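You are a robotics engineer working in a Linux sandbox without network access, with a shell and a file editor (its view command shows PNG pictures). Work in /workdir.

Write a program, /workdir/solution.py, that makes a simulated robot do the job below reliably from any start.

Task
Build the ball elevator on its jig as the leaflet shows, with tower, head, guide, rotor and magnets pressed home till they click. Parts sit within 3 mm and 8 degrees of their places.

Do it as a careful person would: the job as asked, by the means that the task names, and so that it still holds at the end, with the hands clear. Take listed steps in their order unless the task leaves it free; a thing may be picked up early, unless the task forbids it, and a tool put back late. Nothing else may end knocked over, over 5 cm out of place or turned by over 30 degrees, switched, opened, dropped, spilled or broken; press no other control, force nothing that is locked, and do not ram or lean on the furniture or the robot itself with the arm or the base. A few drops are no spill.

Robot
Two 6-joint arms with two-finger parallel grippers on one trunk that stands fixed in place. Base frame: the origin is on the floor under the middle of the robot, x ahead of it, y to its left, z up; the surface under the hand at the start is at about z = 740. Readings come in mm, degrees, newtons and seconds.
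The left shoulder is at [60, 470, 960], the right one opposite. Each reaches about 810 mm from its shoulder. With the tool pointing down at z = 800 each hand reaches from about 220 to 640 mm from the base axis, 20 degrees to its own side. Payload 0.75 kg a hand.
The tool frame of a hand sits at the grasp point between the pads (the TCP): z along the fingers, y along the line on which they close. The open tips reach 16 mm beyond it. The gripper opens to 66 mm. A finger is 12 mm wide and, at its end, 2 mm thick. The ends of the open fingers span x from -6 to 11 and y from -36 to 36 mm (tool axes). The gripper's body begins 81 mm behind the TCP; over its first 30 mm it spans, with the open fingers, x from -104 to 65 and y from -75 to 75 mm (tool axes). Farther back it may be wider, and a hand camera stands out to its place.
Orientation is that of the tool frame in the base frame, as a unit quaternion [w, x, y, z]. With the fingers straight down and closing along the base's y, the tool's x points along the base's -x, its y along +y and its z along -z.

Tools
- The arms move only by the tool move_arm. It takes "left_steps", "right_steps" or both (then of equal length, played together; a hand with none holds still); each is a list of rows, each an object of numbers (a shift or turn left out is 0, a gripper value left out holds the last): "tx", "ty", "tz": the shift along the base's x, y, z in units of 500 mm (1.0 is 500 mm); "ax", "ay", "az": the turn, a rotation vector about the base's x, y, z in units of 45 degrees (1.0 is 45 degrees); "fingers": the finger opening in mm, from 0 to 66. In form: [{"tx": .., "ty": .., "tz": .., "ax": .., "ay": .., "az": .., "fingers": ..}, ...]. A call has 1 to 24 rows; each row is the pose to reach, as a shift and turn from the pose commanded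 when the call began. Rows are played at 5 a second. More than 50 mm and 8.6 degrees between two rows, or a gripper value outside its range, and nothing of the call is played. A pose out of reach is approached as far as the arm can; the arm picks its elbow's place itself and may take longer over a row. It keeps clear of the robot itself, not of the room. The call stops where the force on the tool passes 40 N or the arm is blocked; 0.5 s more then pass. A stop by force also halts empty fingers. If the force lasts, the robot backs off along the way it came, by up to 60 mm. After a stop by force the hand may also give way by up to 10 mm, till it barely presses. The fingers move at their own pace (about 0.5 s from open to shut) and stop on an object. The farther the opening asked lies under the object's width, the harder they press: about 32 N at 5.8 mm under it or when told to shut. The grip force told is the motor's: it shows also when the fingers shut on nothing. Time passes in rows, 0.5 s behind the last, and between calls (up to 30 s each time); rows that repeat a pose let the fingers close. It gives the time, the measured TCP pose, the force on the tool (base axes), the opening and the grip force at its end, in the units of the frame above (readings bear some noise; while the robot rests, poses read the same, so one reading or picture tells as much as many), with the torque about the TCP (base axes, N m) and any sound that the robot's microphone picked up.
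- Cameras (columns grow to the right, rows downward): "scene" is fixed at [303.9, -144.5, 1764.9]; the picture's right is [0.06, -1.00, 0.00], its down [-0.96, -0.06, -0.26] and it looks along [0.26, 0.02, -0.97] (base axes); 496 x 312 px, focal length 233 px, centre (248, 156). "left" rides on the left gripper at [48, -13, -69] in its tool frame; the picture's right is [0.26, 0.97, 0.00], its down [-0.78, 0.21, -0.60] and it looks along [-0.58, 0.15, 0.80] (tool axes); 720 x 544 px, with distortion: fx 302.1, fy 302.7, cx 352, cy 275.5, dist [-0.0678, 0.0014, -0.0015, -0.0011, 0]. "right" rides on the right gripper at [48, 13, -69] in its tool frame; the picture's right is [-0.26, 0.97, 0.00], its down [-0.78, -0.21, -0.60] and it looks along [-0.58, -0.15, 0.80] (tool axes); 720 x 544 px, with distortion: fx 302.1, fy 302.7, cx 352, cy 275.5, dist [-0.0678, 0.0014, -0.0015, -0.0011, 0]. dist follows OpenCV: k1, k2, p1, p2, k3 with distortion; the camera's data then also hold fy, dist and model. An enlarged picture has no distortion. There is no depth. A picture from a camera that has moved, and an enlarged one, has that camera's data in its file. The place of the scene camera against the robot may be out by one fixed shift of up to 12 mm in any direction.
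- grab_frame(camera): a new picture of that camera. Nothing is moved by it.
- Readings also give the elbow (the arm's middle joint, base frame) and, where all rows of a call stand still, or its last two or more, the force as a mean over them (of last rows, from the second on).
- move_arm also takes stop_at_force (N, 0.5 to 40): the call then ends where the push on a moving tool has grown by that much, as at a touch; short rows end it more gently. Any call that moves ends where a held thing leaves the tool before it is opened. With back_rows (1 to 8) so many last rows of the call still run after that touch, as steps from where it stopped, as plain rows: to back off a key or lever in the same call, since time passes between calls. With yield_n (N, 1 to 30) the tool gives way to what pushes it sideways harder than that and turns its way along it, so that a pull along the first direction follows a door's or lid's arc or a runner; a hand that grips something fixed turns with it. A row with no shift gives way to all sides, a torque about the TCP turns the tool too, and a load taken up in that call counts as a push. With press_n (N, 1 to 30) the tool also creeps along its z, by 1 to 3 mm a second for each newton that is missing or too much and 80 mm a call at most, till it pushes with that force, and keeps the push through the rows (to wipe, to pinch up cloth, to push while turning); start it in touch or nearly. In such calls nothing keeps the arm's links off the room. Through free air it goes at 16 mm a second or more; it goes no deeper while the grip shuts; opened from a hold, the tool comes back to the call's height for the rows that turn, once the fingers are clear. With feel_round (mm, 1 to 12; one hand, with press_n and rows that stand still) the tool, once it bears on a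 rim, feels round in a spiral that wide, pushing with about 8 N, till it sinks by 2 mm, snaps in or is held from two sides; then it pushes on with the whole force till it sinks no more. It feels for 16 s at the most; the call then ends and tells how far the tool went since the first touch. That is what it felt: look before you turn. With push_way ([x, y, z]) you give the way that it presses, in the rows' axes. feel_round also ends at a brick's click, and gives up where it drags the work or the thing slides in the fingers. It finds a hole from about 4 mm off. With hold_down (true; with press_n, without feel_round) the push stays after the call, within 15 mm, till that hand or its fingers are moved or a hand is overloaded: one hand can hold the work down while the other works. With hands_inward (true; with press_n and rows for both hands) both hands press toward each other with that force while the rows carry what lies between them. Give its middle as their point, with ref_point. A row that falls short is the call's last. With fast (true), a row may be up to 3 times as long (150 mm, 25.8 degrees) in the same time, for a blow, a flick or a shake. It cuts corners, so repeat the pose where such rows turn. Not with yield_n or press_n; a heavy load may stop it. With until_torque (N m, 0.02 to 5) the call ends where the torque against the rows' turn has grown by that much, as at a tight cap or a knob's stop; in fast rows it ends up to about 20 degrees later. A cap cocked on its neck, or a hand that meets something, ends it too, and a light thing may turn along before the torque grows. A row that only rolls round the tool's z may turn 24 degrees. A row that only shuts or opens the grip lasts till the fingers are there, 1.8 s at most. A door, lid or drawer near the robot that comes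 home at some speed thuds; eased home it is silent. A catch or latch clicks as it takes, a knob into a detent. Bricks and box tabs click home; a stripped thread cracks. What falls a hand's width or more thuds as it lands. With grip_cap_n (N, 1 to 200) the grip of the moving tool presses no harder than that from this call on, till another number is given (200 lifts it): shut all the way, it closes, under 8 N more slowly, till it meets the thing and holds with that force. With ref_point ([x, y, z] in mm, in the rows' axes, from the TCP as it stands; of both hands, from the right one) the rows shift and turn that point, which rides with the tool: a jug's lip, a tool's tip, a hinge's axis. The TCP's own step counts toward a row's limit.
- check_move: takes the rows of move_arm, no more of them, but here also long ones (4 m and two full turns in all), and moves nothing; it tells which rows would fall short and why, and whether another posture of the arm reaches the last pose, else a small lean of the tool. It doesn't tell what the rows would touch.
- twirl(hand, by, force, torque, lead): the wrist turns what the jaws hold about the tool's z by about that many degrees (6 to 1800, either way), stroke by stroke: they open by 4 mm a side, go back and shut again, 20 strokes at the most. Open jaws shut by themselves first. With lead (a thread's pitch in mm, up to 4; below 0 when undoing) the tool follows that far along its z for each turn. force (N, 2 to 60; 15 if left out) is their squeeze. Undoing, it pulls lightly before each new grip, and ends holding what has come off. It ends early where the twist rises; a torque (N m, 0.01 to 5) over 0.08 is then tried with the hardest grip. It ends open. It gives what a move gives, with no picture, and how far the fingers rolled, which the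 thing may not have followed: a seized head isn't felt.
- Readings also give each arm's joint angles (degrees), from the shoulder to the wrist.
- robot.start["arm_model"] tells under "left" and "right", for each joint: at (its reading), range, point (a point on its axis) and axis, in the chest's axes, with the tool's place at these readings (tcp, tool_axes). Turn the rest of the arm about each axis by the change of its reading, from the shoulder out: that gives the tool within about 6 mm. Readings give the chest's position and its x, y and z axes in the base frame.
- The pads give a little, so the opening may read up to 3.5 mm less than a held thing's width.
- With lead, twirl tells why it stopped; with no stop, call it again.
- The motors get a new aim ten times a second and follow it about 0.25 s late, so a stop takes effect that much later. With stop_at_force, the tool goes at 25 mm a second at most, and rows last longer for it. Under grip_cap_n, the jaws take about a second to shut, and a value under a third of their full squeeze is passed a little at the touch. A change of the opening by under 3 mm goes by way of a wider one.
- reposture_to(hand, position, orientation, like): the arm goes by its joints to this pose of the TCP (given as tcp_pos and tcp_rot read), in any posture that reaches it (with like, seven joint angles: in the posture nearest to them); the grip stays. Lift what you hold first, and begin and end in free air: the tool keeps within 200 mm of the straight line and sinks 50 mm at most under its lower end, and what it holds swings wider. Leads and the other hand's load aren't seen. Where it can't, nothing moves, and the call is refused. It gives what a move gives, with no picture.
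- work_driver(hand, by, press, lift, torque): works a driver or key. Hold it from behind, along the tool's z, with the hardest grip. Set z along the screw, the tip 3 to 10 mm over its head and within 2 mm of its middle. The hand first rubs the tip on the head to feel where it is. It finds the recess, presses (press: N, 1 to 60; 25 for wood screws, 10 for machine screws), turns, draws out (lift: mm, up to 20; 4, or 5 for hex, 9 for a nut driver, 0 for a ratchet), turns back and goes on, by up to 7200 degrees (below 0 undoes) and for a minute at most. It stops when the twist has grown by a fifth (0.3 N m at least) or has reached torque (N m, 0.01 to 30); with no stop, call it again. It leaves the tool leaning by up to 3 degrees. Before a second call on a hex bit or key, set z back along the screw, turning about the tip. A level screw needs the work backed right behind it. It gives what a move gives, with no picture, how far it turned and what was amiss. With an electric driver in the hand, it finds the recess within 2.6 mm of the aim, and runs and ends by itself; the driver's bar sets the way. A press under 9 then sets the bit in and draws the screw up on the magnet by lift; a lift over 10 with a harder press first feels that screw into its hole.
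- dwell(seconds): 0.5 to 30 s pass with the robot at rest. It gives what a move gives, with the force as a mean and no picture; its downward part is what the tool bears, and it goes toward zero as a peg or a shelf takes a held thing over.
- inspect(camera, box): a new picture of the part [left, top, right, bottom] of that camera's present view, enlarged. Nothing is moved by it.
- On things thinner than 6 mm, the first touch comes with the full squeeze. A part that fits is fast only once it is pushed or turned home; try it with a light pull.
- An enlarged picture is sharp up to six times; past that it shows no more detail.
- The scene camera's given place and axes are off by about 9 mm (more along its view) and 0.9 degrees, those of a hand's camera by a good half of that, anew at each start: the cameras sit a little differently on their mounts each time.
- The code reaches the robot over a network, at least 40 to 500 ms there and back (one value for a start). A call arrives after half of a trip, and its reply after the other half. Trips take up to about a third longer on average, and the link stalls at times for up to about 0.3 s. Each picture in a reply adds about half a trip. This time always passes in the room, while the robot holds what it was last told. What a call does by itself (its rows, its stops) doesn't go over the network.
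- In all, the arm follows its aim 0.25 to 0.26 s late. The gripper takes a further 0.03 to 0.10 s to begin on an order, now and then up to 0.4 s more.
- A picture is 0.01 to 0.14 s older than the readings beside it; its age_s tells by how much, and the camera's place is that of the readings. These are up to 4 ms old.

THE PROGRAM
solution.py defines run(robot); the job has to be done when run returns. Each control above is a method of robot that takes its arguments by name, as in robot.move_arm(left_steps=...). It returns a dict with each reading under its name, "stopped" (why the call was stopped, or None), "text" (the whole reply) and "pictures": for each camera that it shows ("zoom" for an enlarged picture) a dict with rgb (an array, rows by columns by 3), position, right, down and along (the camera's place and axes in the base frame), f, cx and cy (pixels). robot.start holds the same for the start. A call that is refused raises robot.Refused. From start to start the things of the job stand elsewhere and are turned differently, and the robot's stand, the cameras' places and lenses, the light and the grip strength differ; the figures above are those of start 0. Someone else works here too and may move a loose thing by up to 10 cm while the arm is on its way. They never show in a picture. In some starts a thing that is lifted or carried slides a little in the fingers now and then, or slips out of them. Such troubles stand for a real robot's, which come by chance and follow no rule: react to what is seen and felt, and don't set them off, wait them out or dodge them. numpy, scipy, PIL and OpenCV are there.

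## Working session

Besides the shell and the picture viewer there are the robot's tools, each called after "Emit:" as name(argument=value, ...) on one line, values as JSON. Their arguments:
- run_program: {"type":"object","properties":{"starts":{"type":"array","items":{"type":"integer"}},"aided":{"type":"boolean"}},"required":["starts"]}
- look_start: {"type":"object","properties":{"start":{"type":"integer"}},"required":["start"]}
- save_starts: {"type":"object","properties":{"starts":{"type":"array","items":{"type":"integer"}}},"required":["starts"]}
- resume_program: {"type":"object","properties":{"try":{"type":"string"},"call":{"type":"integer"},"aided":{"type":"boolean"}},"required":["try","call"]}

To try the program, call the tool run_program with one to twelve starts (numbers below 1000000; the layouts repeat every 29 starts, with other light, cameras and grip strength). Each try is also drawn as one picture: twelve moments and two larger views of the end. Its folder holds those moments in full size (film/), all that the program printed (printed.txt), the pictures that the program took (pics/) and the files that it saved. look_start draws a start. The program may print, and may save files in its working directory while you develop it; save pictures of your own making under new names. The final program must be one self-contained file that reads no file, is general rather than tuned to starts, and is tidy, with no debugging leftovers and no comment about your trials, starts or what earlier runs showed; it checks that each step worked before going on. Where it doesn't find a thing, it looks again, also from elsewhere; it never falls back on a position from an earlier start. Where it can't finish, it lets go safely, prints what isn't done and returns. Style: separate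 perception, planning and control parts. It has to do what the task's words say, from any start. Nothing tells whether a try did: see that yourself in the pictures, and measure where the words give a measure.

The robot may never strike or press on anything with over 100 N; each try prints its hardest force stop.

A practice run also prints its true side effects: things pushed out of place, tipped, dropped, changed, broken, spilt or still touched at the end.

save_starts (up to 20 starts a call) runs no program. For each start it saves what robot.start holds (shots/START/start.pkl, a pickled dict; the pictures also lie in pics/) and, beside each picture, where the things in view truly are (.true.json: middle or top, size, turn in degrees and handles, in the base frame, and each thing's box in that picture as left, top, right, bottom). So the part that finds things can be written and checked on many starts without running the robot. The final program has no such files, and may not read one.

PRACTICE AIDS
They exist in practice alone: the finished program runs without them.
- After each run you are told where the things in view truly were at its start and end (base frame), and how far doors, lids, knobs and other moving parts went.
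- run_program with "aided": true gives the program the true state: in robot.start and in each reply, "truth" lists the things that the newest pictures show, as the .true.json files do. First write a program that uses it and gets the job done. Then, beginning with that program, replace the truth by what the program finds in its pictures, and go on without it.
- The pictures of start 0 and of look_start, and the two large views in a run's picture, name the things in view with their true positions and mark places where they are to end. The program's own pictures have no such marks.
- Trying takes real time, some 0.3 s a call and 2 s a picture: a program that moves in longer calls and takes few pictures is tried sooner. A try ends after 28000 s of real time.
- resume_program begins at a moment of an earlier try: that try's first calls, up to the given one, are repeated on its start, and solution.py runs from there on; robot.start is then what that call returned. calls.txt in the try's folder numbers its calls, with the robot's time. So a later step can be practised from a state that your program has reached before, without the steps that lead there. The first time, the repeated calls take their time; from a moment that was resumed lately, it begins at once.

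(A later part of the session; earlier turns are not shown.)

```bash
cd /workdir; cat src/20_shapes.py; sed -n 1,217p src/50_space.py; cat tools/ed.py; cat tmp/g1.py; cat tools/mock.py
```

```text
# ======================================================================================================
# The kit and the fingers (a part's front is its -x, its top its +z, as it sits in the elevator)
# ======================================================================================================

TABLE = 740.0
MIDDLE = np.array([460, -60, TABLE])
TRAY_FLOOR = 4.0
ROTOR_ARM = 47.2


def tenon(outline, depth, chamfer):
    outline = np.asarray(outline, float)
    return np.vstack([prism(outline, chamfer - depth, 0),
                      prism(outline - chamfer * np.sign(outline - outline.mean(0)), -depth, 0)])


def oblong(x0, x1, y0, y1):
    return list(itertools.product((x0, x1), (y0, y1)))


def jig_shape():
    pocket = mirrored([(-45.55, 14.2), (-30.25, 29.5), (40.3, 29.5), (45.55, 24.2)])
    return Shape(carved([prism(rounded(-75, 75, -55, 55, 7.5), 2.5, 14)], prism(pocket, 9, 20)), "blue", 2.0)


def foot_shape():
    body = np.vstack([prism(mirrored([(-45, 14), (-30, 29), (40, 29), (45, 24)]), 1.45, 14),
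                      prism(mirrored([(-43.5, 13.4), (-29.4, 27.5), (39.4, 27.5), (43.5, 23.4)]), 0, 0)])
    socket = prism(mirrored([(11.3, 14.3), (31.8, 10.2)]), 5.1, 20)
    ramp = prism([(-22.15, 12.5), (8.3, 10.15), (8.3, 20), (-22.15, 20)], -16.25, -1.75, 0)
    groove = np.vstack([prism(circle(8, (0, 19.75)), -45.1, -45.1, 0), prism(circle(8, (0, 18.5)), -16, -16, 0)])
    return Shape(carved([body], socket, ramp, groove), "plain", 1.3)


def tower_shape():
    arch = np.vstack([circle(6.9, (0, 29.35)), [(-6.9, 5.65), (6.9, 5.65)]])
    body = carved([prism(rounded(-14.52, 14.52, -21, 21, 1.4), 0, 62.3)],
                  box(-20, 20, -8.27, 8.27, 54.3, 80), box(-11.87, 20, -10.27, 10.27, 54.3, 80),
                  box(8.97, 12.23, -13.25, 13.25, 42.5, 80), box(8.97, 20, -8, 8, 42.5, 80),
                  box(-11.25, 5.25, 13.1, 18.15, 54.5, 80), box(-8.72, 2.72, -18.15, -13.1, 54.5, 80),
                  prism(arch, -20, 20, 0))
    return Shape(body + [tenon(mirrored([(-10, 14), (10, 10.05)]), 9.3, 1.15)])


def head_shape():
    waist = box(-11.45, 11.45, -13.15, 13.5, 28.6, 28.6)
    legs = carved([np.vstack([box(-11.45, 11.45, -21, 21, 0, 11.9), waist])], box(-20, 20, -10.5, 10.5, -1, 8.4))
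    top = carved([np.vstack([waist, box(-21.45, 15.05, -16.05, 24.1, 47, 56.8)])],
                 prism(mirrored([(-17.28, 4.28), (-0.76, 3.02)]) + (0, 15.6), 48.6, 80),
                 prism(circle(8.23, (0, 62.36)), -40, 40, 0))
    tenons = [tenon(oblong(-8, 8, 13.35, 17.9), 8, 0.95), tenon(oblong(-5.45, 5.45, -17.9, -13.35), 8, 0.95)]
    return Shape(legs + top + tenons)


def cover_shape():
    plate = np.vstack([box(0, 2.65, -12.95, 12.95, 0.9, 34), box(0.9, 1.75, -11.9, 11.9, 0, 0)])
    return Shape([plate, box(0, 9.4, -12.95, 12.95, 23.45, 34)], "green", 0.8)


def guide_shape():
    outer = [(-12.5, 3.93), (-19.95, 0.61), (-25.06, -4.96), (-28.73, -12.54), (-30.79, -20.41), (-31.17, -26.75)]
    inner = [(-12.5, -5.5), (-14.02, -7.97), (-17.07, -9.35), (-19.68, -14.08), (-24.6, -23.57), (-26.24, -28.49)]
    wall = [prism(outer[i:i + 2] + inner[i:i + 2], 0, 13.2) for i in range(5)]
    peg = tenon(mirrored([(-8.1, 3.97), (8.1, 2.83)]), 8.1, 1.0)
    return Shape(wall + [box(-13.15, 10, -7.45, 5.85, 0, 13.2), peg], "green", 0.8)


def motor_shape():
    can = prism(circle(10.26), 13.77, 30.64, 0)
    can = clipped(clipped(can, np.array([0, 0, 1, -8.08])), np.array([0, 0, -1, -8.08]))
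    cap = prism(oblong(-6.35, 6.35, -8.2, 8.2) + oblong(-10.04, 10.04, -3.1, 3.1), 30.64, 34, 0)
    plates = [prism(rounded(-8.2, 8.2, -8.2, 8.2, 0.8), x, x + 1.08, 0) for x in (0, 6.15, 12.69)]
    shaft = np.vstack([prism(circle(2.05), -9.8, 0, 0), prism(circle(1.0), -10.5, 0, 0)])
    pieces = [can, cap, shaft, prism(circle(4.14), -1.02, 0, 0), box(0, 13.77, -7.3, 7.3, -6.4, 6.4)] + plates
    return Shape([0.98 * piece for piece in pieces], "plain", 0.8)


def rotor_shape():
    """The rotor lies on its back, with the knob along +z."""
    ring = carved([prism(circle(7.85, (ROTOR_ARM, 0)), 0, 9.6)], prism(circle(5.1, (ROTOR_ARM, 0)), 2.95, 20))
    arm = ring + [box(0, ROTOR_ARM - 6, -4.83, 4.83, 0, 9.6)]
    arms = [apply(turn(Z * angle), piece) for angle in (0, 120, 240) for piece in arm]
    return Shape(arms + [prism(circle(10.85), 0, 9.6), prism(circle(7.78), 9.6, 22.5)], "green", 1.2)


def tray_shape(holders):
    rim = carved([prism(rounded(-110, 110, -110, 110, 6), 0, 10)], prism(rounded(-107, 107, -107, 107, 3), 4, 20))
    return Shape(rim + holders, "plain", 3.0)


RINGS = [(-80, 72), (-40, 72), (0, 72)]
SHAPES = {
    "jig": jig_shape(), "foot": foot_shape(), "tower": tower_shape(), "cover": cover_shape(),
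    "motor": motor_shape(), "head": head_shape(), "guide": guide_shape(), "rotor": rotor_shape(),
    "magnet": Shape([np.vstack([prism(circle(5), 0.7, 14.3), prism(circle(4.3), 0, 15)])], "plain", 0.8),
    "leaflet": Shape([prism([(-96, 0), (96, 0), (38, 265)], -210, 210, 1)], "plain", 6.0),
    "table": Shape([box(-400, 400, -625, 625, -25, 0)], "plain", 20.0),
    "dark tray": tray_shape([box(64, 77, 35.5, 73, 4, 19)]),
    "white tray": tray_shape([prism(rounded(24, 86, 38, 90, 4), 4, 13)] + [prism(circle(9, c, 12), 4, 9) for c in RINGS]),
}
PARTS = ("foot", "tower", "cover", "motor", "head", "guide", "rotor", "magnet", "magnet", "magnet")
LEVEL = ("rotor", "magnet")   # these go in level, while the other hand steadies the elevator

# How each part joins the elevator: what it goes into and at which pose, how deep it goes along its own -z, the point
# that goes in first and how far aside (x, y) that still finds its hole, the push (N) that it needs at most, whether it
# clicks, and its play (mm, degrees) once it is in.
Join = namedtuple("Join", "host seat depth nose leeway force clicks play")
JOINS = {
    "foot": Join("jig", shift(z=9), 5, (0, 0, 0), (1.2, 1.2), 4, False, (0.4, 0.4, 0.2, 0.4, 0.3, 0.5)),
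    "tower": Join("foot", shift(21.55, 0, 15), 8.3, (0, 0, -9), (1.1, 1.1), 9, True, (0.2, 0.2, 0.3, 0.4, 0.4, 0.6)),
    "cover": Join("tower", shift(9.35, 0, 42.45), 19.8, (1.3, 0, 0), (0.55, 1.1), 4, False, (0.3, 0.3, 0.2, 0.5, 0.8, 0.5)),
    "motor": Join("tower", shift(-23.9, 0, 62.3), 8, (12, 0, -8), (1, 0.45), 4, False, (0.6, 0.3, 0.3, 0.6, 1.5, 0.8)),
    "head": Join("tower", shift(-3, 0, 62.6), 7.7, (0, 0, -8), (0.9, 0.9), 14, True, (0.2, 0.2, 0.4, 0.5, 0.6, 0.5)),
    "guide": Join("head", shift(-8.8, 15.8, 56.8), 8.1, (0, 0, -8.1), (1, 1), 6, True, (0.3, 0.3, 0.3, 1, 1, 1)),
    "rotor": Join("motor", pose((-1.3, 0, 0), axes_from(-X, -Y)), 9, (0, 0, 0), (1, 1), 5, True, (0.2, 0.2, 0.5, 0.5, 0.5, 3)),
    "magnet": Join("rotor", shift(ROTOR_ARM, 0, 2.95), 6.65, (0, 0, 0), (0.8, 0.8), 3.2, True, (0.2, 0.2, 0.5, 1.5, 1.5, 1)),
}
USUAL_RESTS = {"cover": 5, "guide": 12, "magnet": 2}


def twins(kind):
    """The turns that leave a part as it looks."""
    if kind == "rotor":
        return [turn(Z * angle) for angle in (0, 120, 240)]
    return [np.eye(4)] + [turn(X * 180)] * (kind == "motor") + [turn_about((0, 0, 7.5), X * 180)] * (kind == "magnet")


FINGER_END = np.vstack([box(-1.23, 8.66, 0, 1.69, 15.26, 15.26), box(-17.58, 17.81, 4.59, 21.62, -30, -30)])
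FINGER_BACK = [np.vstack([box(-16, 15.5, 3.2, 17.5, -24, -24), box(-24, 27, 4, 26, -42, -50), box(-21, 20, 5, 26, -58, -58)]),
               box(-21, 19, 0, 24, -81, -56)]
HAND_BODY = Shape([box(-20, 16, -74, 74, -103, -78), box(-28, 26, -28, 28, -230, -100), box(-110, -28, -22, 22, -138, -96),
                   box(16, 70, -26, 26, -100, -68)], "black")
PAD = np.array([3.7, 0, 13.5])
WIDE_OPEN = 66.0


@lru_cache(maxsize=32)
def finger_shape(opening, whole=True):
    """Both fingers in the tool frame; without their back parts, they keep only the edges that are exact."""
    pieces = [FINGER_END] + FINGER_BACK * whole
    shape = Shape([(piece + Y * opening / 2) * (1, side, 1) for piece in pieces for side in (1, -1)], "black", 0.7)
    if not whole:
        shape.edges = tuple(a[shape.edges[0][:, 2] > -18] for a in shape.edges)
    return shape


# ======================================================================================================
# Planning: free space, paths and places to look from
# ======================================================================================================

def blocks(*sizes, turns=(0,)):
    """Boxes (x0, x1, y0, y1, z0, z1), each repeated at these turns about z, as their poses and half sizes."""
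    sizes = np.reshape(sizes, (-1, 3, 2))
    return [(turn(Z * angle) @ pose(size.mean(1)), np.ptp(size, axis=1) / 2) for size in sizes for angle in turns]


TRAY_BULK = blocks((-110, 110, -110, 110, -20, 4)) + blocks((107, 110, -110, 110, 0, 10), turns=(0, 90, 180, 270))
BULK = {
    "jig": blocks((-75, 75, -55, 55, 0, 9)) + blocks((45, 75, -55, 55, 0, 14), (-75, 75, 29.5, 55, 0, 14), turns=(0, 180)),
    "foot": blocks((-34, 45, -29, 29, 0, 14), (-45, -34, -20, 20, 0, 14)),
    "tower": blocks((-14.5, 14.5, -21, 21, 0, 62.3), (-10, 10, -14, 14, -9.3, 0)),
    "cover": blocks((0, 2.7, -13, 13, 0, 34), (0, 9.4, -13, 13, 23.4, 34)),
    "motor": blocks((0, 13.5, -8, 8, -8, 8), (13.5, 33.4, -10, 10, -8, 8), (-10.3, 0, -2, 2, -2, 2)),
    "head": blocks((-11.5, 11.5, -21, 21, -8, 20), (-14, 12.5, -17, 17, 20, 38), (-21.5, 15, -16, 24, 38, 56.8)),
    "guide": blocks((-20, 10, -7.5, 5.9, 0, 13.2), (-27, -16, -14, 0, 0, 13.2), (-31, -22, -28, -12, 0, 13.2),
                    (-8, 8, -4, 4, -8, 0)),
    "rotor": blocks((0, 42, -5, 5, 0, 9.6), (40.5, 55.5, -7.5, 7.5, 0, 9.6), (0, 8, -5, 5, 0, 22.7), turns=(0, 120, 240)),
    "magnet": blocks((-5, 5, -5, 5, 0, 15)),
    "dark tray": TRAY_BULK + blocks((64, 77, 35.5, 73, 0, 19)),
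    "white tray": TRAY_BULK + blocks((24, 86, 38, 90, 0, 13), *((x - 8, x + 8, y - 8, y + 8, 0, 9) for x, y in RINGS)),
    "leaflet": [(shift(-29, 0, 132) @ turn(Y * 27) @ shift(15), np.array([20, 214, 152]))],
    "table": blocks((-600, 400, -700, -615, 0, 900), (390, 500, -700, 900, 0, 900), (-200, 400, 740, 1200, 0, 150)),
}
PLATFORM = (pose((0, 0, 700)), np.array([178, 640, 136]))
FAR = 40.0


def finger_points():
    """Points all over one finger's end."""
    tip, root = FINGER_END[[0, 7]], FINGER_END[[8, 15]]
    points = []
    for share in (0, 0.06, 0.13, 0.22, 0.33, 0.46, 0.62, 0.8, 1):
        low, high = tip + share * (root - tip)
        xs, ys = (np.linspace(low[k], high[k], int((high[k] - low[k]) / (4.5 + 6 * share)) + 2) for k in (0, 1))
        points += [(x, y, low[2], 0) for x in xs for y in ys if x in xs[[0, -1]] or y in ys[[0, -1]]]
    return np.array(points)


FINGER_BALLS = np.vstack([finger_points(), [(x, 15, -45, 14) for x in (-12, 2, 15)], [(x, 12, -68, 14) for x in (-10, 8)]])
BODY_BALLS = np.array([(-2, y, -91, 21) for y in (-59, -36, -12, 12, 36, 59)] + [(0, 0, z, 36) for z in (-130, -165, -200)]
                      + [(x, y, z, 22) for x, z in ((-93, -114), (-72, -122)) for y in (-8, 8)] + [(-48, 0, -122, 20)])


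def hand_balls(limb, opening, load=None):
    """The gripper as balls (x, y, z, radius) in the tool frame, with a load given as its shape and pose in the hand."""
    finger = FINGER_BALLS + (0, opening / 2, 0, 0)
    balls = [finger, finger * (1, -1, 1, 1), BODY_BALLS]
    if limb is not None:
        balls += [np.r_[apply(limb.mount, (0, 0, -14)), 15], np.r_[apply(limb.mount, (0, 22, -6)), 13]]
    if load is not None:
        balls.append(np.pad(apply(load[1], load[0].skin), ((0, 0), (0, 1))))
    return np.vstack(balls)


def placed(balls, tools):
    """The balls for each of a stack of tool poses."""
    centres = balls[:, :3] @ np.swapaxes(tools[:, :3, :3], 1, 2) + tools[:, None, :3, 3]
    return np.concatenate([centres, np.broadcast_to(balls[:, 3:], centres.shape[:2] + (1,))], -1).astype(np.float32)


def link_balls(places):
    """Upper arm and forearm as balls, for a stack of joint places."""
    share = np.linspace(0, 1, 7)[:, None]
    centres = np.concatenate([places[:, k, None] * (1 - share) + places[:, k + 1, None] * share for k in (1, 2)], 1)
    return np.concatenate([centres, np.broadcast_to(np.repeat([55, 38], 7)[:, None], centres.shape[:2] + (1,))], -1)


def box_distance(points, T, half):
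    beyond = np.abs((points - T[:3, 3]) @ T[:3, :3]) - half
    return norm(np.maximum(beyond, 0), axis=-1) + np.minimum(beyond.max(-1), 0)


class Space:
    """What an arm has to keep clear of: the table, the robot's platform, these things, and the other arm's balls."""

    def __init__(self, things, balls=None):
        self.groups = []
        for boxes in [[PLATFORM]] + [[(thing.T @ T, half) for T, half in BULK[thing.kind]] for thing in things]:
            middles, spans = np.array([T[:3, 3] for T, _ in boxes]), np.array([np.abs(T[:3, :3]) @ h for T, h in boxes])
            self.groups.append(((middles - spans).min(0), (middles + spans).max(0), boxes))
        self.balls = None if balls is None else np.vstack([balls[balls[:, 3] > 0], balls[balls[:, 3] == 0][::2] + (0, 0, 0, 3)])

    def gaps(self, balls, enough=FAR, table=True):
        """The clearance of each ball; more than enough isn't told."""
        flat = balls.reshape(-1, 4)
        (x, y, z), reach = np.ascontiguousarray(flat[:, :3].T), flat[:, 3] + enough
        gaps = np.minimum(z - flat[:, 3] - TABLE * table, enough)
        for low, high, boxes in self.groups:
            near = np.flatnonzero((z - reach < high[2]) & (x + reach > low[0]) & (x - reach < high[0])
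                                  & (y + reach > low[1]) & (y - reach < high[1]))
            if len(near):
                distance = np.min([box_distance(flat[near, :3], T, half) for T, half in boxes], 0)
                gaps[near] = np.minimum(gaps[near], distance - flat[near, 3])
        if self.balls is not None:
            for radius in np.unique(self.balls[:, 3]):
                centres = self.balls[self.balls[:, 3] == radius, :3]
                near = np.flatnonzero((y + reach + radius > centres[:, 1].min()) & (y - reach - radius < centres[:, 1].max())
                                      & (z + reach + radius > centres[:, 2].min()))
                distance = cKDTree(centres).query(flat[near, :3])[0] - radius
                gaps[near] = np.minimum(gaps[near], distance - flat[near, 3])
        return gaps.reshape(balls.shape[:-1])

    def clearance(self, limb, postures, balls, enough=FAR):
        """The least clearance of the arm in each posture; its bulky parts are asked to keep a little more."""
        tools, places, _ = limb.links(np.atleast_2d(postures))
        hand = placed(balls, tools)
        both = np.concatenate([hand, np.float32(link_balls(places)[:, 4:])], 1)
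        extra = 0.3 * both[0, :, 3]
        both[..., 3] += extra
        housing = hand[:, balls[:, 0] < -60]
        forearm = unit(places[:, 2] - places[:, 3])[:, None]
        away = housing[..., :3] - places[:, None, 3]
        own = norm(away - forearm * np.maximum((away * forearm).sum(-1, keepdims=True), 0), axis=-1) - housing[..., 3]
        return np.where(own.min(1) < 42, -1.0, self.gaps(both, enough).min(1))


def arm_balls(limb, q, balls):
    """A whole arm as balls in the base frame."""
    tools, places, _ = limb.links(q[None])
    return np.vstack([placed(balls, tools)[0], link_balls(places)[0]])


def joined(stations, step):
    """Postures along straight joint moves through the stations, so close that the hand moves about step mm."""
    path = [stations[0][None]]
    for a, b in zip(stations, stations[1:]):
        count = int(np.abs(b - a) @ (9, 9, 7, 3, 3.5, 1.8) / 1.5 / step) + 1
        path.append(a + (b - a) * np.arange(1, count + 1)[:, None] / count)
    return np.vstack(path)


def straight(limb, start, end, step=2.0):
    """Postures that take the tool along a straight line from one pose to another."""
    change = difference(start, end)
    shares = np.linspace(0, 1, int(max(norm(change[:3]), 2 * norm(change[3:])) / step) + 2)
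    return limb.posture(np.array([nudged(start, change * share) for share in shares]))


def way_out(limb, q, balls, space):
    """The posture to which a short shift takes the tool through the most open space."""
    tool, ways = limb.tool(q), heading(np.arange(0, 360, 30), np.array([[0], [35], [70]])).reshape(-1, 1, 3)
    postures = limb.posture(poses(tool[:3, 3] + ways * np.array([[6], [15], [30], [55]]), tool[:3, :3]))
    openness = np.log(np.maximum(space.clearance(limb, postures.reshape(-1, 6), balls, 80), 0.1)).reshape(len(ways), -1)
    usable = (limb.room(postures).min(1) > min(-4, limb.room(q) - 1)) & (np.abs(postures - q).max((1, 2)) < 35)
    return postures[usable][openness[usable].sum(1).argmax(), -1] if usable.any() else q


def find_path(limb, start, goal, balls, space, margin=22.0):
    """Stations of a free way between two postures, or None.

    It tries the direct way, then ever longer ones. The clearance has to grow from what the ends have to the margin.
    """
    ends = np.minimum(space.clearance(limb, [start, goal], balls, margin), margin) - 1.5
    tips = limb.tool(np.array([start, goal]))[:, :3, 3]

    def free(stations):
        path = joined(stations, 10)
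        away = norm(limb.tool(path)[:, None, :3, 3] - tips, axis=-1)
        needed = np.minimum((ends + min(0.2, margin / 110) * away).min(1), margin - 1)
        return all((space.clearance(limb, path[k::4], balls, margin) >= needed[k::4]).all() for k in range(min(4, len(path))))

    def raised(q, by):
        return np.clip(q + np.multiply(by, (0, -1, 0.3, 0, 0, 0)), JOINT_LOW - 6, JOINT_HIGH + 6)

    def departures(q):
        return [lead + [raised(lead[-1], by)] * (by > 0)
                for lead in ([q], [q, way_out(limb, q, balls, space)]) for by in (0, 6, 14, 25, 40)]

    if free([start, goal]):
        return [start, goal]
    outward, homeward, chance = departures(start), departures(goal), np.random.default_rng(0)
    ways = sorted((out + home[::-1] for out in outward for home in homeward),
                  key=lambda way: effort(np.array(way[1:]), np.array(way[:-1])).sum())
    for out, home in chance.integers(len(outward), size=(60, 2)):
        between = start + (goal - start) * chance.uniform(0, 1, 6)
        between[[1, 2, 4]] = chance.uniform((-35, 80, 30), (10, 120, 85))
        ways.append(outward[out] + [between] + homeward[home][::-1])
    return next(filter(free, ways), None)


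def lookouts(limb, target, directions, distances, rolls=range(0, 360, 30)):
    """Postures in which the camera sees the target clear of the fingers, and the direction to the camera in each."""
    directions = np.reshape(directions, (-1, 1, 1, 3))
    sights = poses(target + directions * np.reshape(distances, (-1, 1, 1)), axes_from(-directions, (0.6, 0.8, 0.01)))
    aside = turn(X * -22) @ inverse(limb.mount)
    postures = limb.posture(sights @ poses(np.zeros(3), spin(2, np.array(rolls, float))) @ aside)
    good = limb.room(postures) > 3
    return postures[good], np.broadcast_to(directions, good.shape + (3,))[good]


def hidden_shares(spots, directions, screens):
    """For each direction, the share of the spots that these bodies hide from there."""
    distinct, index = np.unique(directions, axis=0, return_inverse=True)
    return np.array([np.any([screen.hides(spots, spots[0] + 250 * direction, 0) for screen in screens], 0).mean()
                     for direction in distinct])[index]


def effort(a, b):
    """About how many seconds a move between postures takes."""
    return norm((a - b) * (1.5, 1.5, 1.2, 0.8, 1, 0.8), axis=-1) / 40


def first_clear(limb, postures, costs, balls, space, margin):
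    """The index of the cheapest posture that keeps the margin, or None."""
    order = np.argsort(costs)
    for batch in np.array_split(order, len(order) // 60 + 1):
        if len(batch):
            clear = space.clearance(limb, postures[batch], balls, margin + 1) >= margin
            if clear.any():
                return batch[clear.argmax()]
    return None

import glob
def ed(prefix,*pairs):
    p=glob.glob(f'/workdir/src/{prefix}_*.py')[0] if prefix[0].isdigit() else '/workdir/'+prefix
    s=open(p).read()
    for a,b in zip(pairs[::2],pairs[1::2]):
        if isinstance(a,tuple):
            i=s.index(a[0]);j=s.index(a[1],i+1) if a[1] else len(s);s=s[:i]+b+s[j:]
        else:
            assert s.count(a)==1,(p,s.count(a),a[:80]);s=s.replace(a,b)
    open(p,'w').write(s)
exec(open('/workdir/tools/dev.py').read())
for run,c in (('047_start29',513),('047_start43',542)):
    j=state(run,c);kind,host,seat=j.open_steps()[0];p=get(j,'guide')
    r=Route(j.limbs,p,j.lying,host,seat,j.fees(kind))
    t=r.taking_costs();print(run,p.T,p.centre,apply(p.T,p.shape.corners)[:,2].min(),'\ntake',t.min(1),np.isfinite(t).sum(1),'seat',r.at_seat.min(1),np.isfinite(r.at_seat).sum(1))
    print('free',r.lying_costs(p.T,None).min(1),[ (s,i,r.holds.widths[i],t[s,i].round(1)) for s,i in zip(*np.nonzero(np.isfinite(t)))][:10])
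    print(r.best_stop(lambda:(r.at_stops+t).min((1,2))),len(r.stops),np.unique(np.array(r.stops)[:,:2,3].round(-2),axis=0),[(x.kind,x.centre.round()) for x in j.near(p)],rake_stroke(j.limbs,p,j.lying) is None)
# smoke test of the job's logic with ideal arms and no vision:  mock.py RUN CALL [deaf]
exec(open('/workdir/tools/dev.py').read())
import traceback
_STATE={'calls':0}
def save(*a): pass
def log(*a):
    if not str(a[0]).startswith('   ') or a[0] in os.environ.get('SHOW','').split(','): print(_STATE['calls'],*["%.2f"%x if isinstance(x,(float,np.floating)) else x for x in a],flush=True)
j=state(sys.argv[1],sys.argv[2]);deaf=len(sys.argv)>3
if not hasattr(j,'reckoned'): j.reckoned=(0,0)
j.shunned={kind: np.zeros((2, len(grasps(kind).costs))) for kind in PARTS}
class R: 
    class Refused(Exception): pass
STICK*=0;DRAG*=0;STIFFNESS*=1e3;Arm.learn=lambda *a:None
for a in j.arms: a.stick*=0
j.rig.robot=R;done=set(j.built)
def play(self,moves,fingers=None,**o):
    _STATE['calls']+=1
    for arm,aims in moves.items():
        arm.aim=np.array(aims[-1]);r=arm.aim
        for _ in range(3): r=arm.aim+SAG*arm.limb.loads(r)
        lag=STICK+DRAG*np.abs(arm.limb.loads(r))
        arm.reading=np.clip(arm.reading,r-lag,r+lag)
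        if fingers is not None: arm.opening=fingers if fingers>0 else W.get(arm,0) if (arm.held or arm.clasped) else 0
        p=arm.held
        if p and p not in done and JOINS[p.kind].clicks:
            for k,h,s in j.open_steps():
                if k==p.kind and norm((arm.tool@arm.in_hand-h.T@s)[:3,3])<2: done.add(p);self.snaps+=not(deaf and k!='magnet')
Rig.play=play;W={}
_seize=Fitter.seize
def seize(self,arm,part,twist,grasp,width): W[arm]=max(0,width-1);return _seize(self,arm,part,twist,grasp,width)
Fitter.seize=seize
Fitter.line_up=lambda *a,**k:None;Fitter.check_hold=lambda *a:None;Fitter.glance=lambda s,a,p,T:T
Rig.look=lambda *a,**k:None;Bench.pinpoint=lambda s,t:setattr(t,'local',at_rest(t.kind,t.T,s.things)[0]) or True;Bench.locate_jig=lambda s:None
def fit_elevator(views,built,caught):
    for p in built[1:]: p.local=p.seat
    return {p:.9 for p in built}
def find_in_seat(*a): return None
j.rig.pops+=deaf;j.pressed.clear()
try: j.build()
except Exception: traceback.print_exc()
print(j.shortcomings())
```

```bash
cd /workdir; export OMP_NUM_THREADS=1; cat tmp/jam.py; timeout 100 python3 tmp/jam.py 047 | head -90; diff -r src tmp/src_047 && echo same
```

```text
exec(open('/workdir/tools/dev.py').read())
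import re
for r in sorted(glob.glob('/workdir/runs/%s_*'%sys.argv[1])):
    r=r.split('/')[-1];L=open(f'/workdir/runs/{r}/log.txt').read().split('\n')
    if not any('FED magnet' in l for l in L): continue
    K=[k for k in kept(r)['kept'] if k['tag']=='line'];s='';new=0;c0=None
    for l in L:
        w=l.split()
        if 'PICK' in l or 'STEADY' in l: s='';c0=None
        if 'PICK' in l: new=1
        if 'try >>' in l: s+=w[-1]+' '
        if ('try e ' in l or re.search(r'try \d+N',l)) and c0 is None: c0=int(w[0])
        if re.search(r'try \d+N',l): last=w[-2]+w[-1]
        if 'FED magnet' in l and new and c0:
            new=0
            d=[float(x) for x in re.findall(r'-?\d+\.\d*',l)[:6]]
            k=[k for k in K if k['call']<=c0][-1];B=kbodies(k);m=B[-1];ro=[b for b in B if b.kind=='rotor'][0]
            S=min((ro.T@turn(Z*a)@JOINS['magnet'].seat for a in(0,120,240)),key=lambda S:norm(S[:3,3]-m.T[:3,3]))
            tool=inverse(m.T)@k['screens'][0][0]
            pts=apply(tool,finger_shape(9).skin);near=norm(pts[:,:2],axis=1)<8.5
            ax=(inverse(S)@m.T)[:2,2]/RAD
            print(r[2:].replace('_start',':'),w[0],'lo' if m.T[2,3]<800 else 'up','h%.1f'%d[2],'gap%.1f'%(pts[near,2].min()-6.65),'zz%.2f'%tool[2,2],'tilt%.0f,%.0f'%tuple(ax),'after',d[:2],d[3:5],last,s)
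        if 'FED' in l: s=''
7:33 709 lo h-1.8 gap5.5 zz-0.87 tilt1,-1 after [-0.2, -1.1] [-0.1, 0.0] 2N-2.1/1.1/0.2 SNAP POP 
7:33 816 lo h0.6 gap4.8 zz-0.87 tilt0,-1 after [0.1, -0.0] [-0.4, 0.1] 3N-0.4/0.2/0.4 
7:33 1071 lo h-3.6 gap1.9 zz-0.76 tilt1,-0 after [-0.1, 0.5] [-0.0, -0.0] 3N-3.5/0.7/0.3 SNAP 
7:33 1196 up h-5.3 gap4.4 zz-0.98 tilt0,-1 after [-1.1, 2.6] [0.2, 0.4] 2N-4.6/2.8/0.4 SNAP 
7:33 1333 up h0.5 gap1.1 zz-0.18 tilt-2,-2 after [0.0, 0.4] [0.4, 0.8] 3N-2.6/0.3/0.3 
7:34 866 lo h-2.5 gap1.2 zz-0.64 tilt0,-1 after [0.7, 0.9] [-0.4, -0.3] 2N-2.8/1.6/-0.2 SNAP 
7:34 960 up h-2.7 gap5.8 zz-0.98 tilt1,-1 after [-0.1, -0.1] [-0.0, -0.0] 0N-2.3/0.1/0.3 SNAP 
7:34 1026 up h-0.7 gap7.0 zz-0.94 tilt0,1 after [0.6, 0.7] [0.1, 0.4] 3N-5.2/0.5/-0.1 SNAP 
7:35 833 lo h1.2 gap3.9 zz-0.60 tilt-1,1 after [0.4, -0.7] [-0.2, -0.6] 1N-4.1/0.3/0.1 
7:35 1102 lo h1.9 gap4.2 zz-0.78 tilt-1,1 after [1.2, 0.5] [0.7, -0.8] 2N-4.3/1.3/0.2 
7:35 1251 lo h-2.5 gap2.5 zz-0.79 tilt-1,1 after [0.2, -0.8] [-0.0, -0.3] 1N-2.4/0.7/0.3 SNAP 
7:35 1343 up h-3.0 gap5.9 zz-0.99 tilt-1,-0 after [-0.4, 1.0] [0.3, 0.1] 0N-2.4/0.9/0.3 SNAP 
7:35 1434 up h-4.2 gap5.5 zz-0.99 tilt-1,-1 after [0.8, -0.5] [-0.0, 0.1] 2N-4.4/1.0/-0.0 SNAP 
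7:37 871 lo h-2.8 gap0.3 zz-0.74 tilt-2,-1 after [2.9, 0.8] [0.7, -0.6] 3N-4.0/1.3/0.1 
7:37 1087 lo h-0.6 gap7.5 zz-0.92 tilt3,1 after [-1.7, -0.1] [0.3, 0.5] 3N-1.6/1.9/-0.1 SNAP 
7:37 1180 up h-2.3 gap3.1 zz-0.87 tilt-1,1 after [-0.1, 0.2] [-0.1, -0.2] 2N-2.9/0.4/-0.3 SNAP 
7:37 1243 up h-1.9 gap5.8 zz-0.98 tilt-2,-0 after [0.2, 1.0] [0.0, 0.1] 2N-3.3/0.9/-0.5 SNAP 
7:38 836 lo h-0.6 gap-0.7 zz-0.32 tilt6,-4 after [-1.1, -1.0] [-3.2, 1.2] 3N-3.8/1.9/0.5 
7:39 829 lo h-2.1 gap2.5 zz-0.87 tilt2,1 after [-0.5, -0.1] [-0.1, -0.1] 2N-2.2/0.6/0.2 SNAP 
7:39 886 up h-1.6 gap4.1 zz-0.94 tilt-1,1 after [1.0, -0.5] [-0.0, -0.1] 0N-1.9/0.9/0.0 SNAP 
7:39 975 up h-2.4 gap3.8 zz-0.98 tilt-0,-0 after [-0.2, -0.2] [0.3, 0.1] 2N-2.3/0.3/0.0 SNAP 
7:40 679 lo h-0.7 gap2.8 zz-0.87 tilt2,-1 after [-1.1, -0.0] [0.2, 0.0] 2N-0.4/1.1/0.2 SNAP 
7:40 744 up h0.5 gap2.5 zz-0.17 tilt-0,0 after [0.4, -0.2] [-1.7, 0.5] 3N-4.2/0.8/0.1 
7:40 1103 up h0.6 gap1.3 zz-0.18 tilt-0,-0 after [0.3, 0.1] [-0.2, 1.5] 2N-4.8/1.0/0.0 
7:41 815 lo h-1.1 gap5.2 zz-0.94 tilt0,-0 after [-0.7, -0.3] [-0.0, 0.3] 3N-1.1/0.7/0.0 SNAP 
7:41 927 up h-0.1 gap0.7 zz-0.94 tilt-0,-0 after [0.9, 0.5] [-0.2, -0.0] 0N0.2/0.9/0.1 SNAP 
7:41 1025 up h0.5 gap2.3 zz-0.53 tilt-1,-1 after [0.1, -0.4] [-2.6, -0.4] 3N-3.1/2.1/-0.0 
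7:46 769 lo h-1.9 gap3.6 zz-0.87 tilt-1,0 after [-1.4, -0.6] [-0.1, 0.4] 2N-1.8/1.0/0.2 SNAP 
7:46 834 up h1.3 gap3.9 zz-0.94 tilt2,-0 after [-0.0, 0.4] [2.3, 0.4] 1N-4.0/1.5/0.0 
7:46 906 up h-3.1 gap2.1 zz-0.87 tilt0,0 after [-0.4, -1.3] [0.3, 0.1] 2N-3.1/1.6/0.1 SNAP 
same
```

```bash
cd /workdir; grep -n "def level_at" -A12 src/40_finding.py; grep -n "def at_rest" -A25 src/40_finding.py; grep -n "def rests" -A32 src/*.py; grep -n "def mean_support" -A8 src/40_finding.py; grep -n "def find_in_hand" -A45 src/40_finding.py; cat tools/dev.py
```

```text
170:def level_at(point, things):
171-    """The height of the table or tray under a point."""
172-    over = [np.abs(apply(inverse(thing.T), point)[:2]).max() < 109 for thing in things if "tray" in thing.kind]
173-    return TABLE + TRAY_FLOOR * any(over)
174-
175-
176-class Clues:
177-    """Where the views show edges of many directions that no known thing accounts for."""
178-
179-    GRID = np.float32(np.stack(np.meshgrid(range(150, 900, 4), range(-840, 760, 4), TABLE + 12), -1)[:, :, 0])
180-
181-    def __init__(self, views, things):
182-        self.views, self.layers, self.open = views, [], np.ones(self.GRID.shape[:2], bool)
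345:def at_rest(kind, T, things):
346-    """The pose made to lie exactly on the table or tray, if it nearly does, and the spreads of its height and tilt."""
347-    shape = SHAPES[kind]
348-    centre = apply(T, shape.centre)
349-    ups = np.vstack([T[:3, :3].T, -T[:3, :3].T])
350-    if kind == "magnet":
351-        ups = np.vstack([ups[[2, 5]], unit(Z - T[:3, 2] * T[2, 2] + 1e-9 * X)])
352-    up = ups[ups[:, 2].argmax()]
353-    flat = angle_between(up, Z) < (8 if kind == "magnet" else 2.5) and kind != "guide"
354-    if flat:
355-        T = turn_about(centre, turn_between(up, Z)) @ T
356-    corners = apply(T, shape.corners)
357-    lowest = corners[corners[:, 2].argmin()]
358-    rise = level_at(centre if flat else lowest, things) - lowest[2]
359-    if rise < -6:
360-        return T, 5.0, 20.0
361-    return shift(z=rise) @ T, 0.2 if flat else 1.5, 0.15 if flat else 20.0
362-
363-
364-def find_near(view, kind, T, others):
365-    """The quality and pose of a part that one close view shows near pose T.
366-
367-    Such a view tells little of how far away a small part is, so that follows mostly from the height that it had.
368-    """
369-    shape, trials = SHAPES[kind], []
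370-    centre = apply(T, shape.centre)
src/40_finding.py:25:def rests(kind):
src/40_finding.py-26-    """The poses in which a part can lie on a level surface, with its centre over the origin."""
src/40_finding.py-27-    shape = SHAPES[kind]
src/40_finding.py-28-    hull, found = ConvexHull(shape.corners), []
src/40_finding.py-29-    for corners, plane in sorted(zip(shape.corners[hull.simplices], hull.equations), key=lambda face: face[1][2]):
src/40_finding.py-30-        shares = np.linalg.solve((corners - shape.middle).T, plane[:3])
src/40_finding.py-31-        if shares.min() > -0.03 * shares.sum() and all(angle_between(twin[:3, :3] @ plane[:3], down) > 9
src/40_finding.py-32-                                                       for down in found for twin in twins(kind)):
src/40_finding.py-33-            found.append(plane[:3])
src/40_finding.py-34-    if kind == "magnet":
src/40_finding.py-35-        found = [-Z, X]
src/40_finding.py-36-    turned = [turn(turn_between(down + 1e-9 * X, -Z)) @ pose(-shape.centre) for down in found]
src/40_finding.py-37-    return [shift(z=-apply(T, shape.corners)[:, 2].min()) @ T for T in turned]
src/40_finding.py-38-
src/40_finding.py-39-
src/40_finding.py-40-def blobs(mask, least):
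src/40_finding.py-41-    """The pixels of each connected patch of at least so many pixels, the largest first."""
src/40_finding.py-42-    count, labels, stats, _ = cv2.connectedComponentsWithStats(np.uint8(mask))
src/40_finding.py-43-    order = sorted(range(1, count), key=lambda k: -stats[k, 4])
src/40_finding.py-44-    return [np.argwhere(labels == k)[:, ::-1] for k in order if stats[k, 4] >= least]
src/40_finding.py-45-
src/40_finding.py-46-
src/40_finding.py-47-def jig_guesses(view):
src/40_finding.py-48-    """Rough poses of the jig, two by two, from the blue patches alone and together."""
src/40_finding.py-49-    patches = blobs(cv2.morphologyEx(np.uint8(view.tint("blue") > 0.4), cv2.MORPH_CLOSE, np.ones((5, 5))), 500)[:3]
src/40_finding.py-50-    for pixels in patches + [np.vstack(patches[:count]) for count in range(2, len(patches) + 1)]:
src/40_finding.py-51-        rim = cv2.convexHull(np.int32(pixels))[:, 0]
src/40_finding.py-52-        centre, sides, angle = cv2.minAreaRect(np.float32(view.on_level(rim, TABLE + 12)[:, :2]))
src/40_finding.py-53-        size = np.sqrt(sides[0] * sides[1] / (153 * 113))
src/40_finding.py-54-        if 0.8 < size < 1.25:
src/40_finding.py-55-            place = view.eye + (np.r_[centre, TABLE + 12] - view.eye) / size - 12 * Z
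src/40_finding.py-56-            yield [pose(place) @ turn(Z * (angle + 90 * (sides[0] < sides[1]) + half_turn)) for half_turn in (0, 180)]
src/40_finding.py-57-
132:def mean_support(traces):
133-    traces = [trace for trace in traces if len(trace) >= 8]
134-    return sum(trace.support() * len(trace) for trace in traces) / max(1, sum(map(len, traces)))
135-
136-
137-def total_support(views, body):
138-    traces = [trace for trace in (Trace(view, body) for view in views) if len(trace) >= 8]
139-    for trace in traces:
140-        trace.search(4)
450:def find_in_hand(view, kind, in_hand, others):
451-    """A held part's pose in the tool frame, from a view by that hand's camera: as it was, unless another is plainly better.
452-
453-    A magnet is too small to show how far away it is or how it leans; both are taken to have stayed as long as that fits.
454-    """
455-    tool = Body(inverse(view.limb.mount), on=view.camera)
456-    if kind == "magnet":
457-        trials = []
458-        for reaches in ((1, 0.6), (2.5, 1.6, 1, 0.6)):
459-            part = Thing(kind, in_hand, tool)
460-            fit([(view, part)], [part], [sight_tie(part, tool, view.eye, (1, 0.3, 0.2, 0.3, 0.3, 0.3))], reaches, others, 150)
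461-            trials.append((quality(view, part, others) - 0.02 * gap(part.local, in_hand)[0], part.local))
462-        log("   try q", "%d" % (100 * max(trials, key=first)[0]))
463-        if max(trials, key=first)[0] > 0.65:
464-            return max(trials, key=first)[1]
465-    trials = [(max(0.42, quality(view, Thing(kind, in_hand, tool), others) + 0.06), in_hand)]
466-    for x, z, angle in [(0, 0, 0)] + list(itertools.product((0, -4, 4), (0, 5, -5), (0, -12, 12, -26, 26))):
467-        part = Thing(kind, shift(x, 0, z) @ turn_about(PAD, Y * angle) @ in_hand, tool)
468-        fit([(view, part)], [part], [hold_tie(part, tool)], (2.5, 1.6, 1, 0.6)[2 * (len(trials) == 1):], others, 150)
469-        trials.append((quality(view, part, others) - 0.008 * norm(apply(part.local @ inverse(in_hand), PAD) - PAD), part.local))
470-        if max(trials, key=first)[0] > {2: 0.88, 3: 0.75, 7: 0.7}.get(len(trials), 1):
471-            break
472-    log("   try q", "%d/%d" % (100 * trials[0][0] - 6, 100 * max(trials[1:], key=first)[0]))
473-    return max(trials, key=first)[1]
import sys,glob,pickle,time,os
sys.path.insert(0,'/workdir/tools')
for f in sorted(glob.glob('/workdir/src/*.py')): exec(compile(open(f).read(),f,'exec'))
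from mont import mont,Image
from views import load,upright
from truth import truth
np.set_printoptions(precision=2,suppress=True,linewidth=200)
def campose(c):
    u,_,v=np.linalg.svd(np.stack([c['right'],c['down'],c['along']],1));return pose(c['position'],u@v)
def draw(view,bodies,others=(),zoom=1,crop=True,size=None):
    img=cv2.resize(view.rgb,None,fx=zoom,fy=zoom,interpolation=cv2.INTER_CUBIC);allp=[]
    for b in bodies:
        t=Trace(view,b,others,2000)
        if len(t)<8: continue
        t.search(4);_,bel=t.misses(max(2,.45*t.scale));allp.append(t.pixels)
        for p,w in zip(t.pixels,bel): cv2.circle(img,tuple(np.rint(((p+.5)*zoom-.5)*16).astype(int)),18,(255,0,255) if w>.2 else (255,0,0),-1,cv2.LINE_AA,4)
    if crop and allp:
        p=np.vstack(allp);c=(p.min(0)+p.max(0))/2*zoom;r=((p.max(0)-p.min(0)).max()/2+25)*zoom
        im=Image.fromarray(img).crop((int(c[0]-r),int(c[1]-r),int(c[0]+r),int(c[1]+r)))
        return im.resize((size,size),Image.LANCZOS) if size else im
    im=Image.fromarray(img)
    return im.resize((size,int(size*im.height/im.width)),Image.LANCZOS) if size else im

def toolpose(r,h): q=list(r[h+'_tcp_rot']);return pose(r[h+'_tcp_pos'],Rotation.from_quat(q[1:]+q[:1]).as_matrix())
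def undist(c):
    K=np.array([[c['f'],0,c['cx']-.5],[0,c['fy'],c['cy']-.5],[0,0,1]]);K2=K.copy();K2[1,1]=c['f']
    return {**c,'rgb':cv2.undistort(c['rgb'],K,np.array(c['dist']),None,K2)}
def plot(series,w=800,h=150,lim=None,label=''):
    im=np.full((h,w,3),255,np.uint8);lo,hi=lim or (min(np.min(s) for s in series),max(np.max(s) for s in series))
    for g in np.arange(np.ceil(lo),hi,1): im[int((hi-g)/(hi-lo)*(h-1))]=200 if g else 120
    for s,c in zip(series,[(255,0,0),(0,0,255),(0,150,0),(0,0,0),(200,120,0),(200,0,200)]):
        cv2.polylines(im,[np.int32(np.c_[np.linspace(0,w-1,len(s)),(hi-np.asarray(s))/(hi-lo)*(h-1)])],False,c,1,cv2.LINE_AA)
    cv2.putText(im,label,(3,12),0,.45,(0,0,0));im[-1]=0;im[:,-1]=0;return Image.fromarray(im)
def log(*a): print(*["%.2f"%x if isinstance(x,(float,np.floating)) else x for x in a])
def keep(*a,**k): pass
def kept(run):
    D=pickle.load(open(f'/workdir/runs/{run}/kept.pkl','rb')) if os.path.exists(f'/workdir/runs/{run}/kept.pkl') else {'kept':[]}
    if os.path.exists(f'/workdir/runs/{run}/kept.stream'):
        f=open(f'/workdir/runs/{run}/kept.stream','rb')
        while f.peek(1): D['kept'].append(pickle.load(f))
    return D
def kview(k):
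    cam=Body(k['camera']);sc=[Body(T,HAND_BODY if w=='hand' else finger_shape(round(w))) for T,w in k['screens']]
    v=View(dict(rgb=cv2.imdecode(k['jpg'],1),f=k['f'],cx=k['middle'][0]+.5,cy=k['middle'][1]+.5),cam,None,k['reading'],sc);v.hand=k['hand'];return v
def kbodies(k): return [Thing(n,T) for n,T in k['bodies']]
NAMES={'elevator jig':'jig','elevator foot':'foot','motor cover':'cover','gear motor':'motor','elevator tower':'tower','chute head':'head','curved ball guide':'guide','three-armed rotor':'rotor','rod magnet':'magnet','elevator parts tray':'dark tray','rotor parts tray':'white tray','ball elevator leaflet':'leaflet'}
def mytruth(D):
    tj=[t for t in D['truth'] if 'jig' in t['name']][0];J=D['jig'];W=pose([*J[:2,3],740],axes_from(Z,J[:3,1]))@inverse(pose([*tj['centre'][:2],740])@turn(Z*tj['yaw']))
    return [(NAMES[t['name']],apply(W,t['centre']),t['yaw']+turn_of(W)[2],t['tilt']) for t in D['truth'] if t['name'] in NAMES]
def start_of(s): return pickle.load(open(f'/workdir/shots/{s}/start.pkl','rb'))
def layout(s):
    out=[]
    for t in truth(s):
        k=NAMES.get(t['name'])
        if k in('jig','white tray','dark tray'): out.append(Thing(k,shift(*t['centre'][:2],740)@turn(Z*t['yaw'])))
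    return sorted(out,key=lambda t:t.kind!='jig')+[Thing('leaflet',shift(max(754,out[0].T[0,3]+210),-60,740))]
def state(run,name):
    class U(pickle.Unpickler):
        def persistent_load(self, p): return None if p[0] == 'r' else SHAPES[p[1]] if p[0] == 's' else globals()[p[1]]
    j=U(open(glob.glob(f'/workdir/runs/{run}/state_{name}.pkl')[0], 'rb')).load()[0]
    if not hasattr(j,'caught'): j.caught,j.pops_reckoned,j.rig.snaps,j.rig.pops,j.rig.time=set(j.built),0,j.rig.catches,0,0
    return j
def get(b,kind,i=0): return [t for t in b.things if t.kind==kind][i]
```

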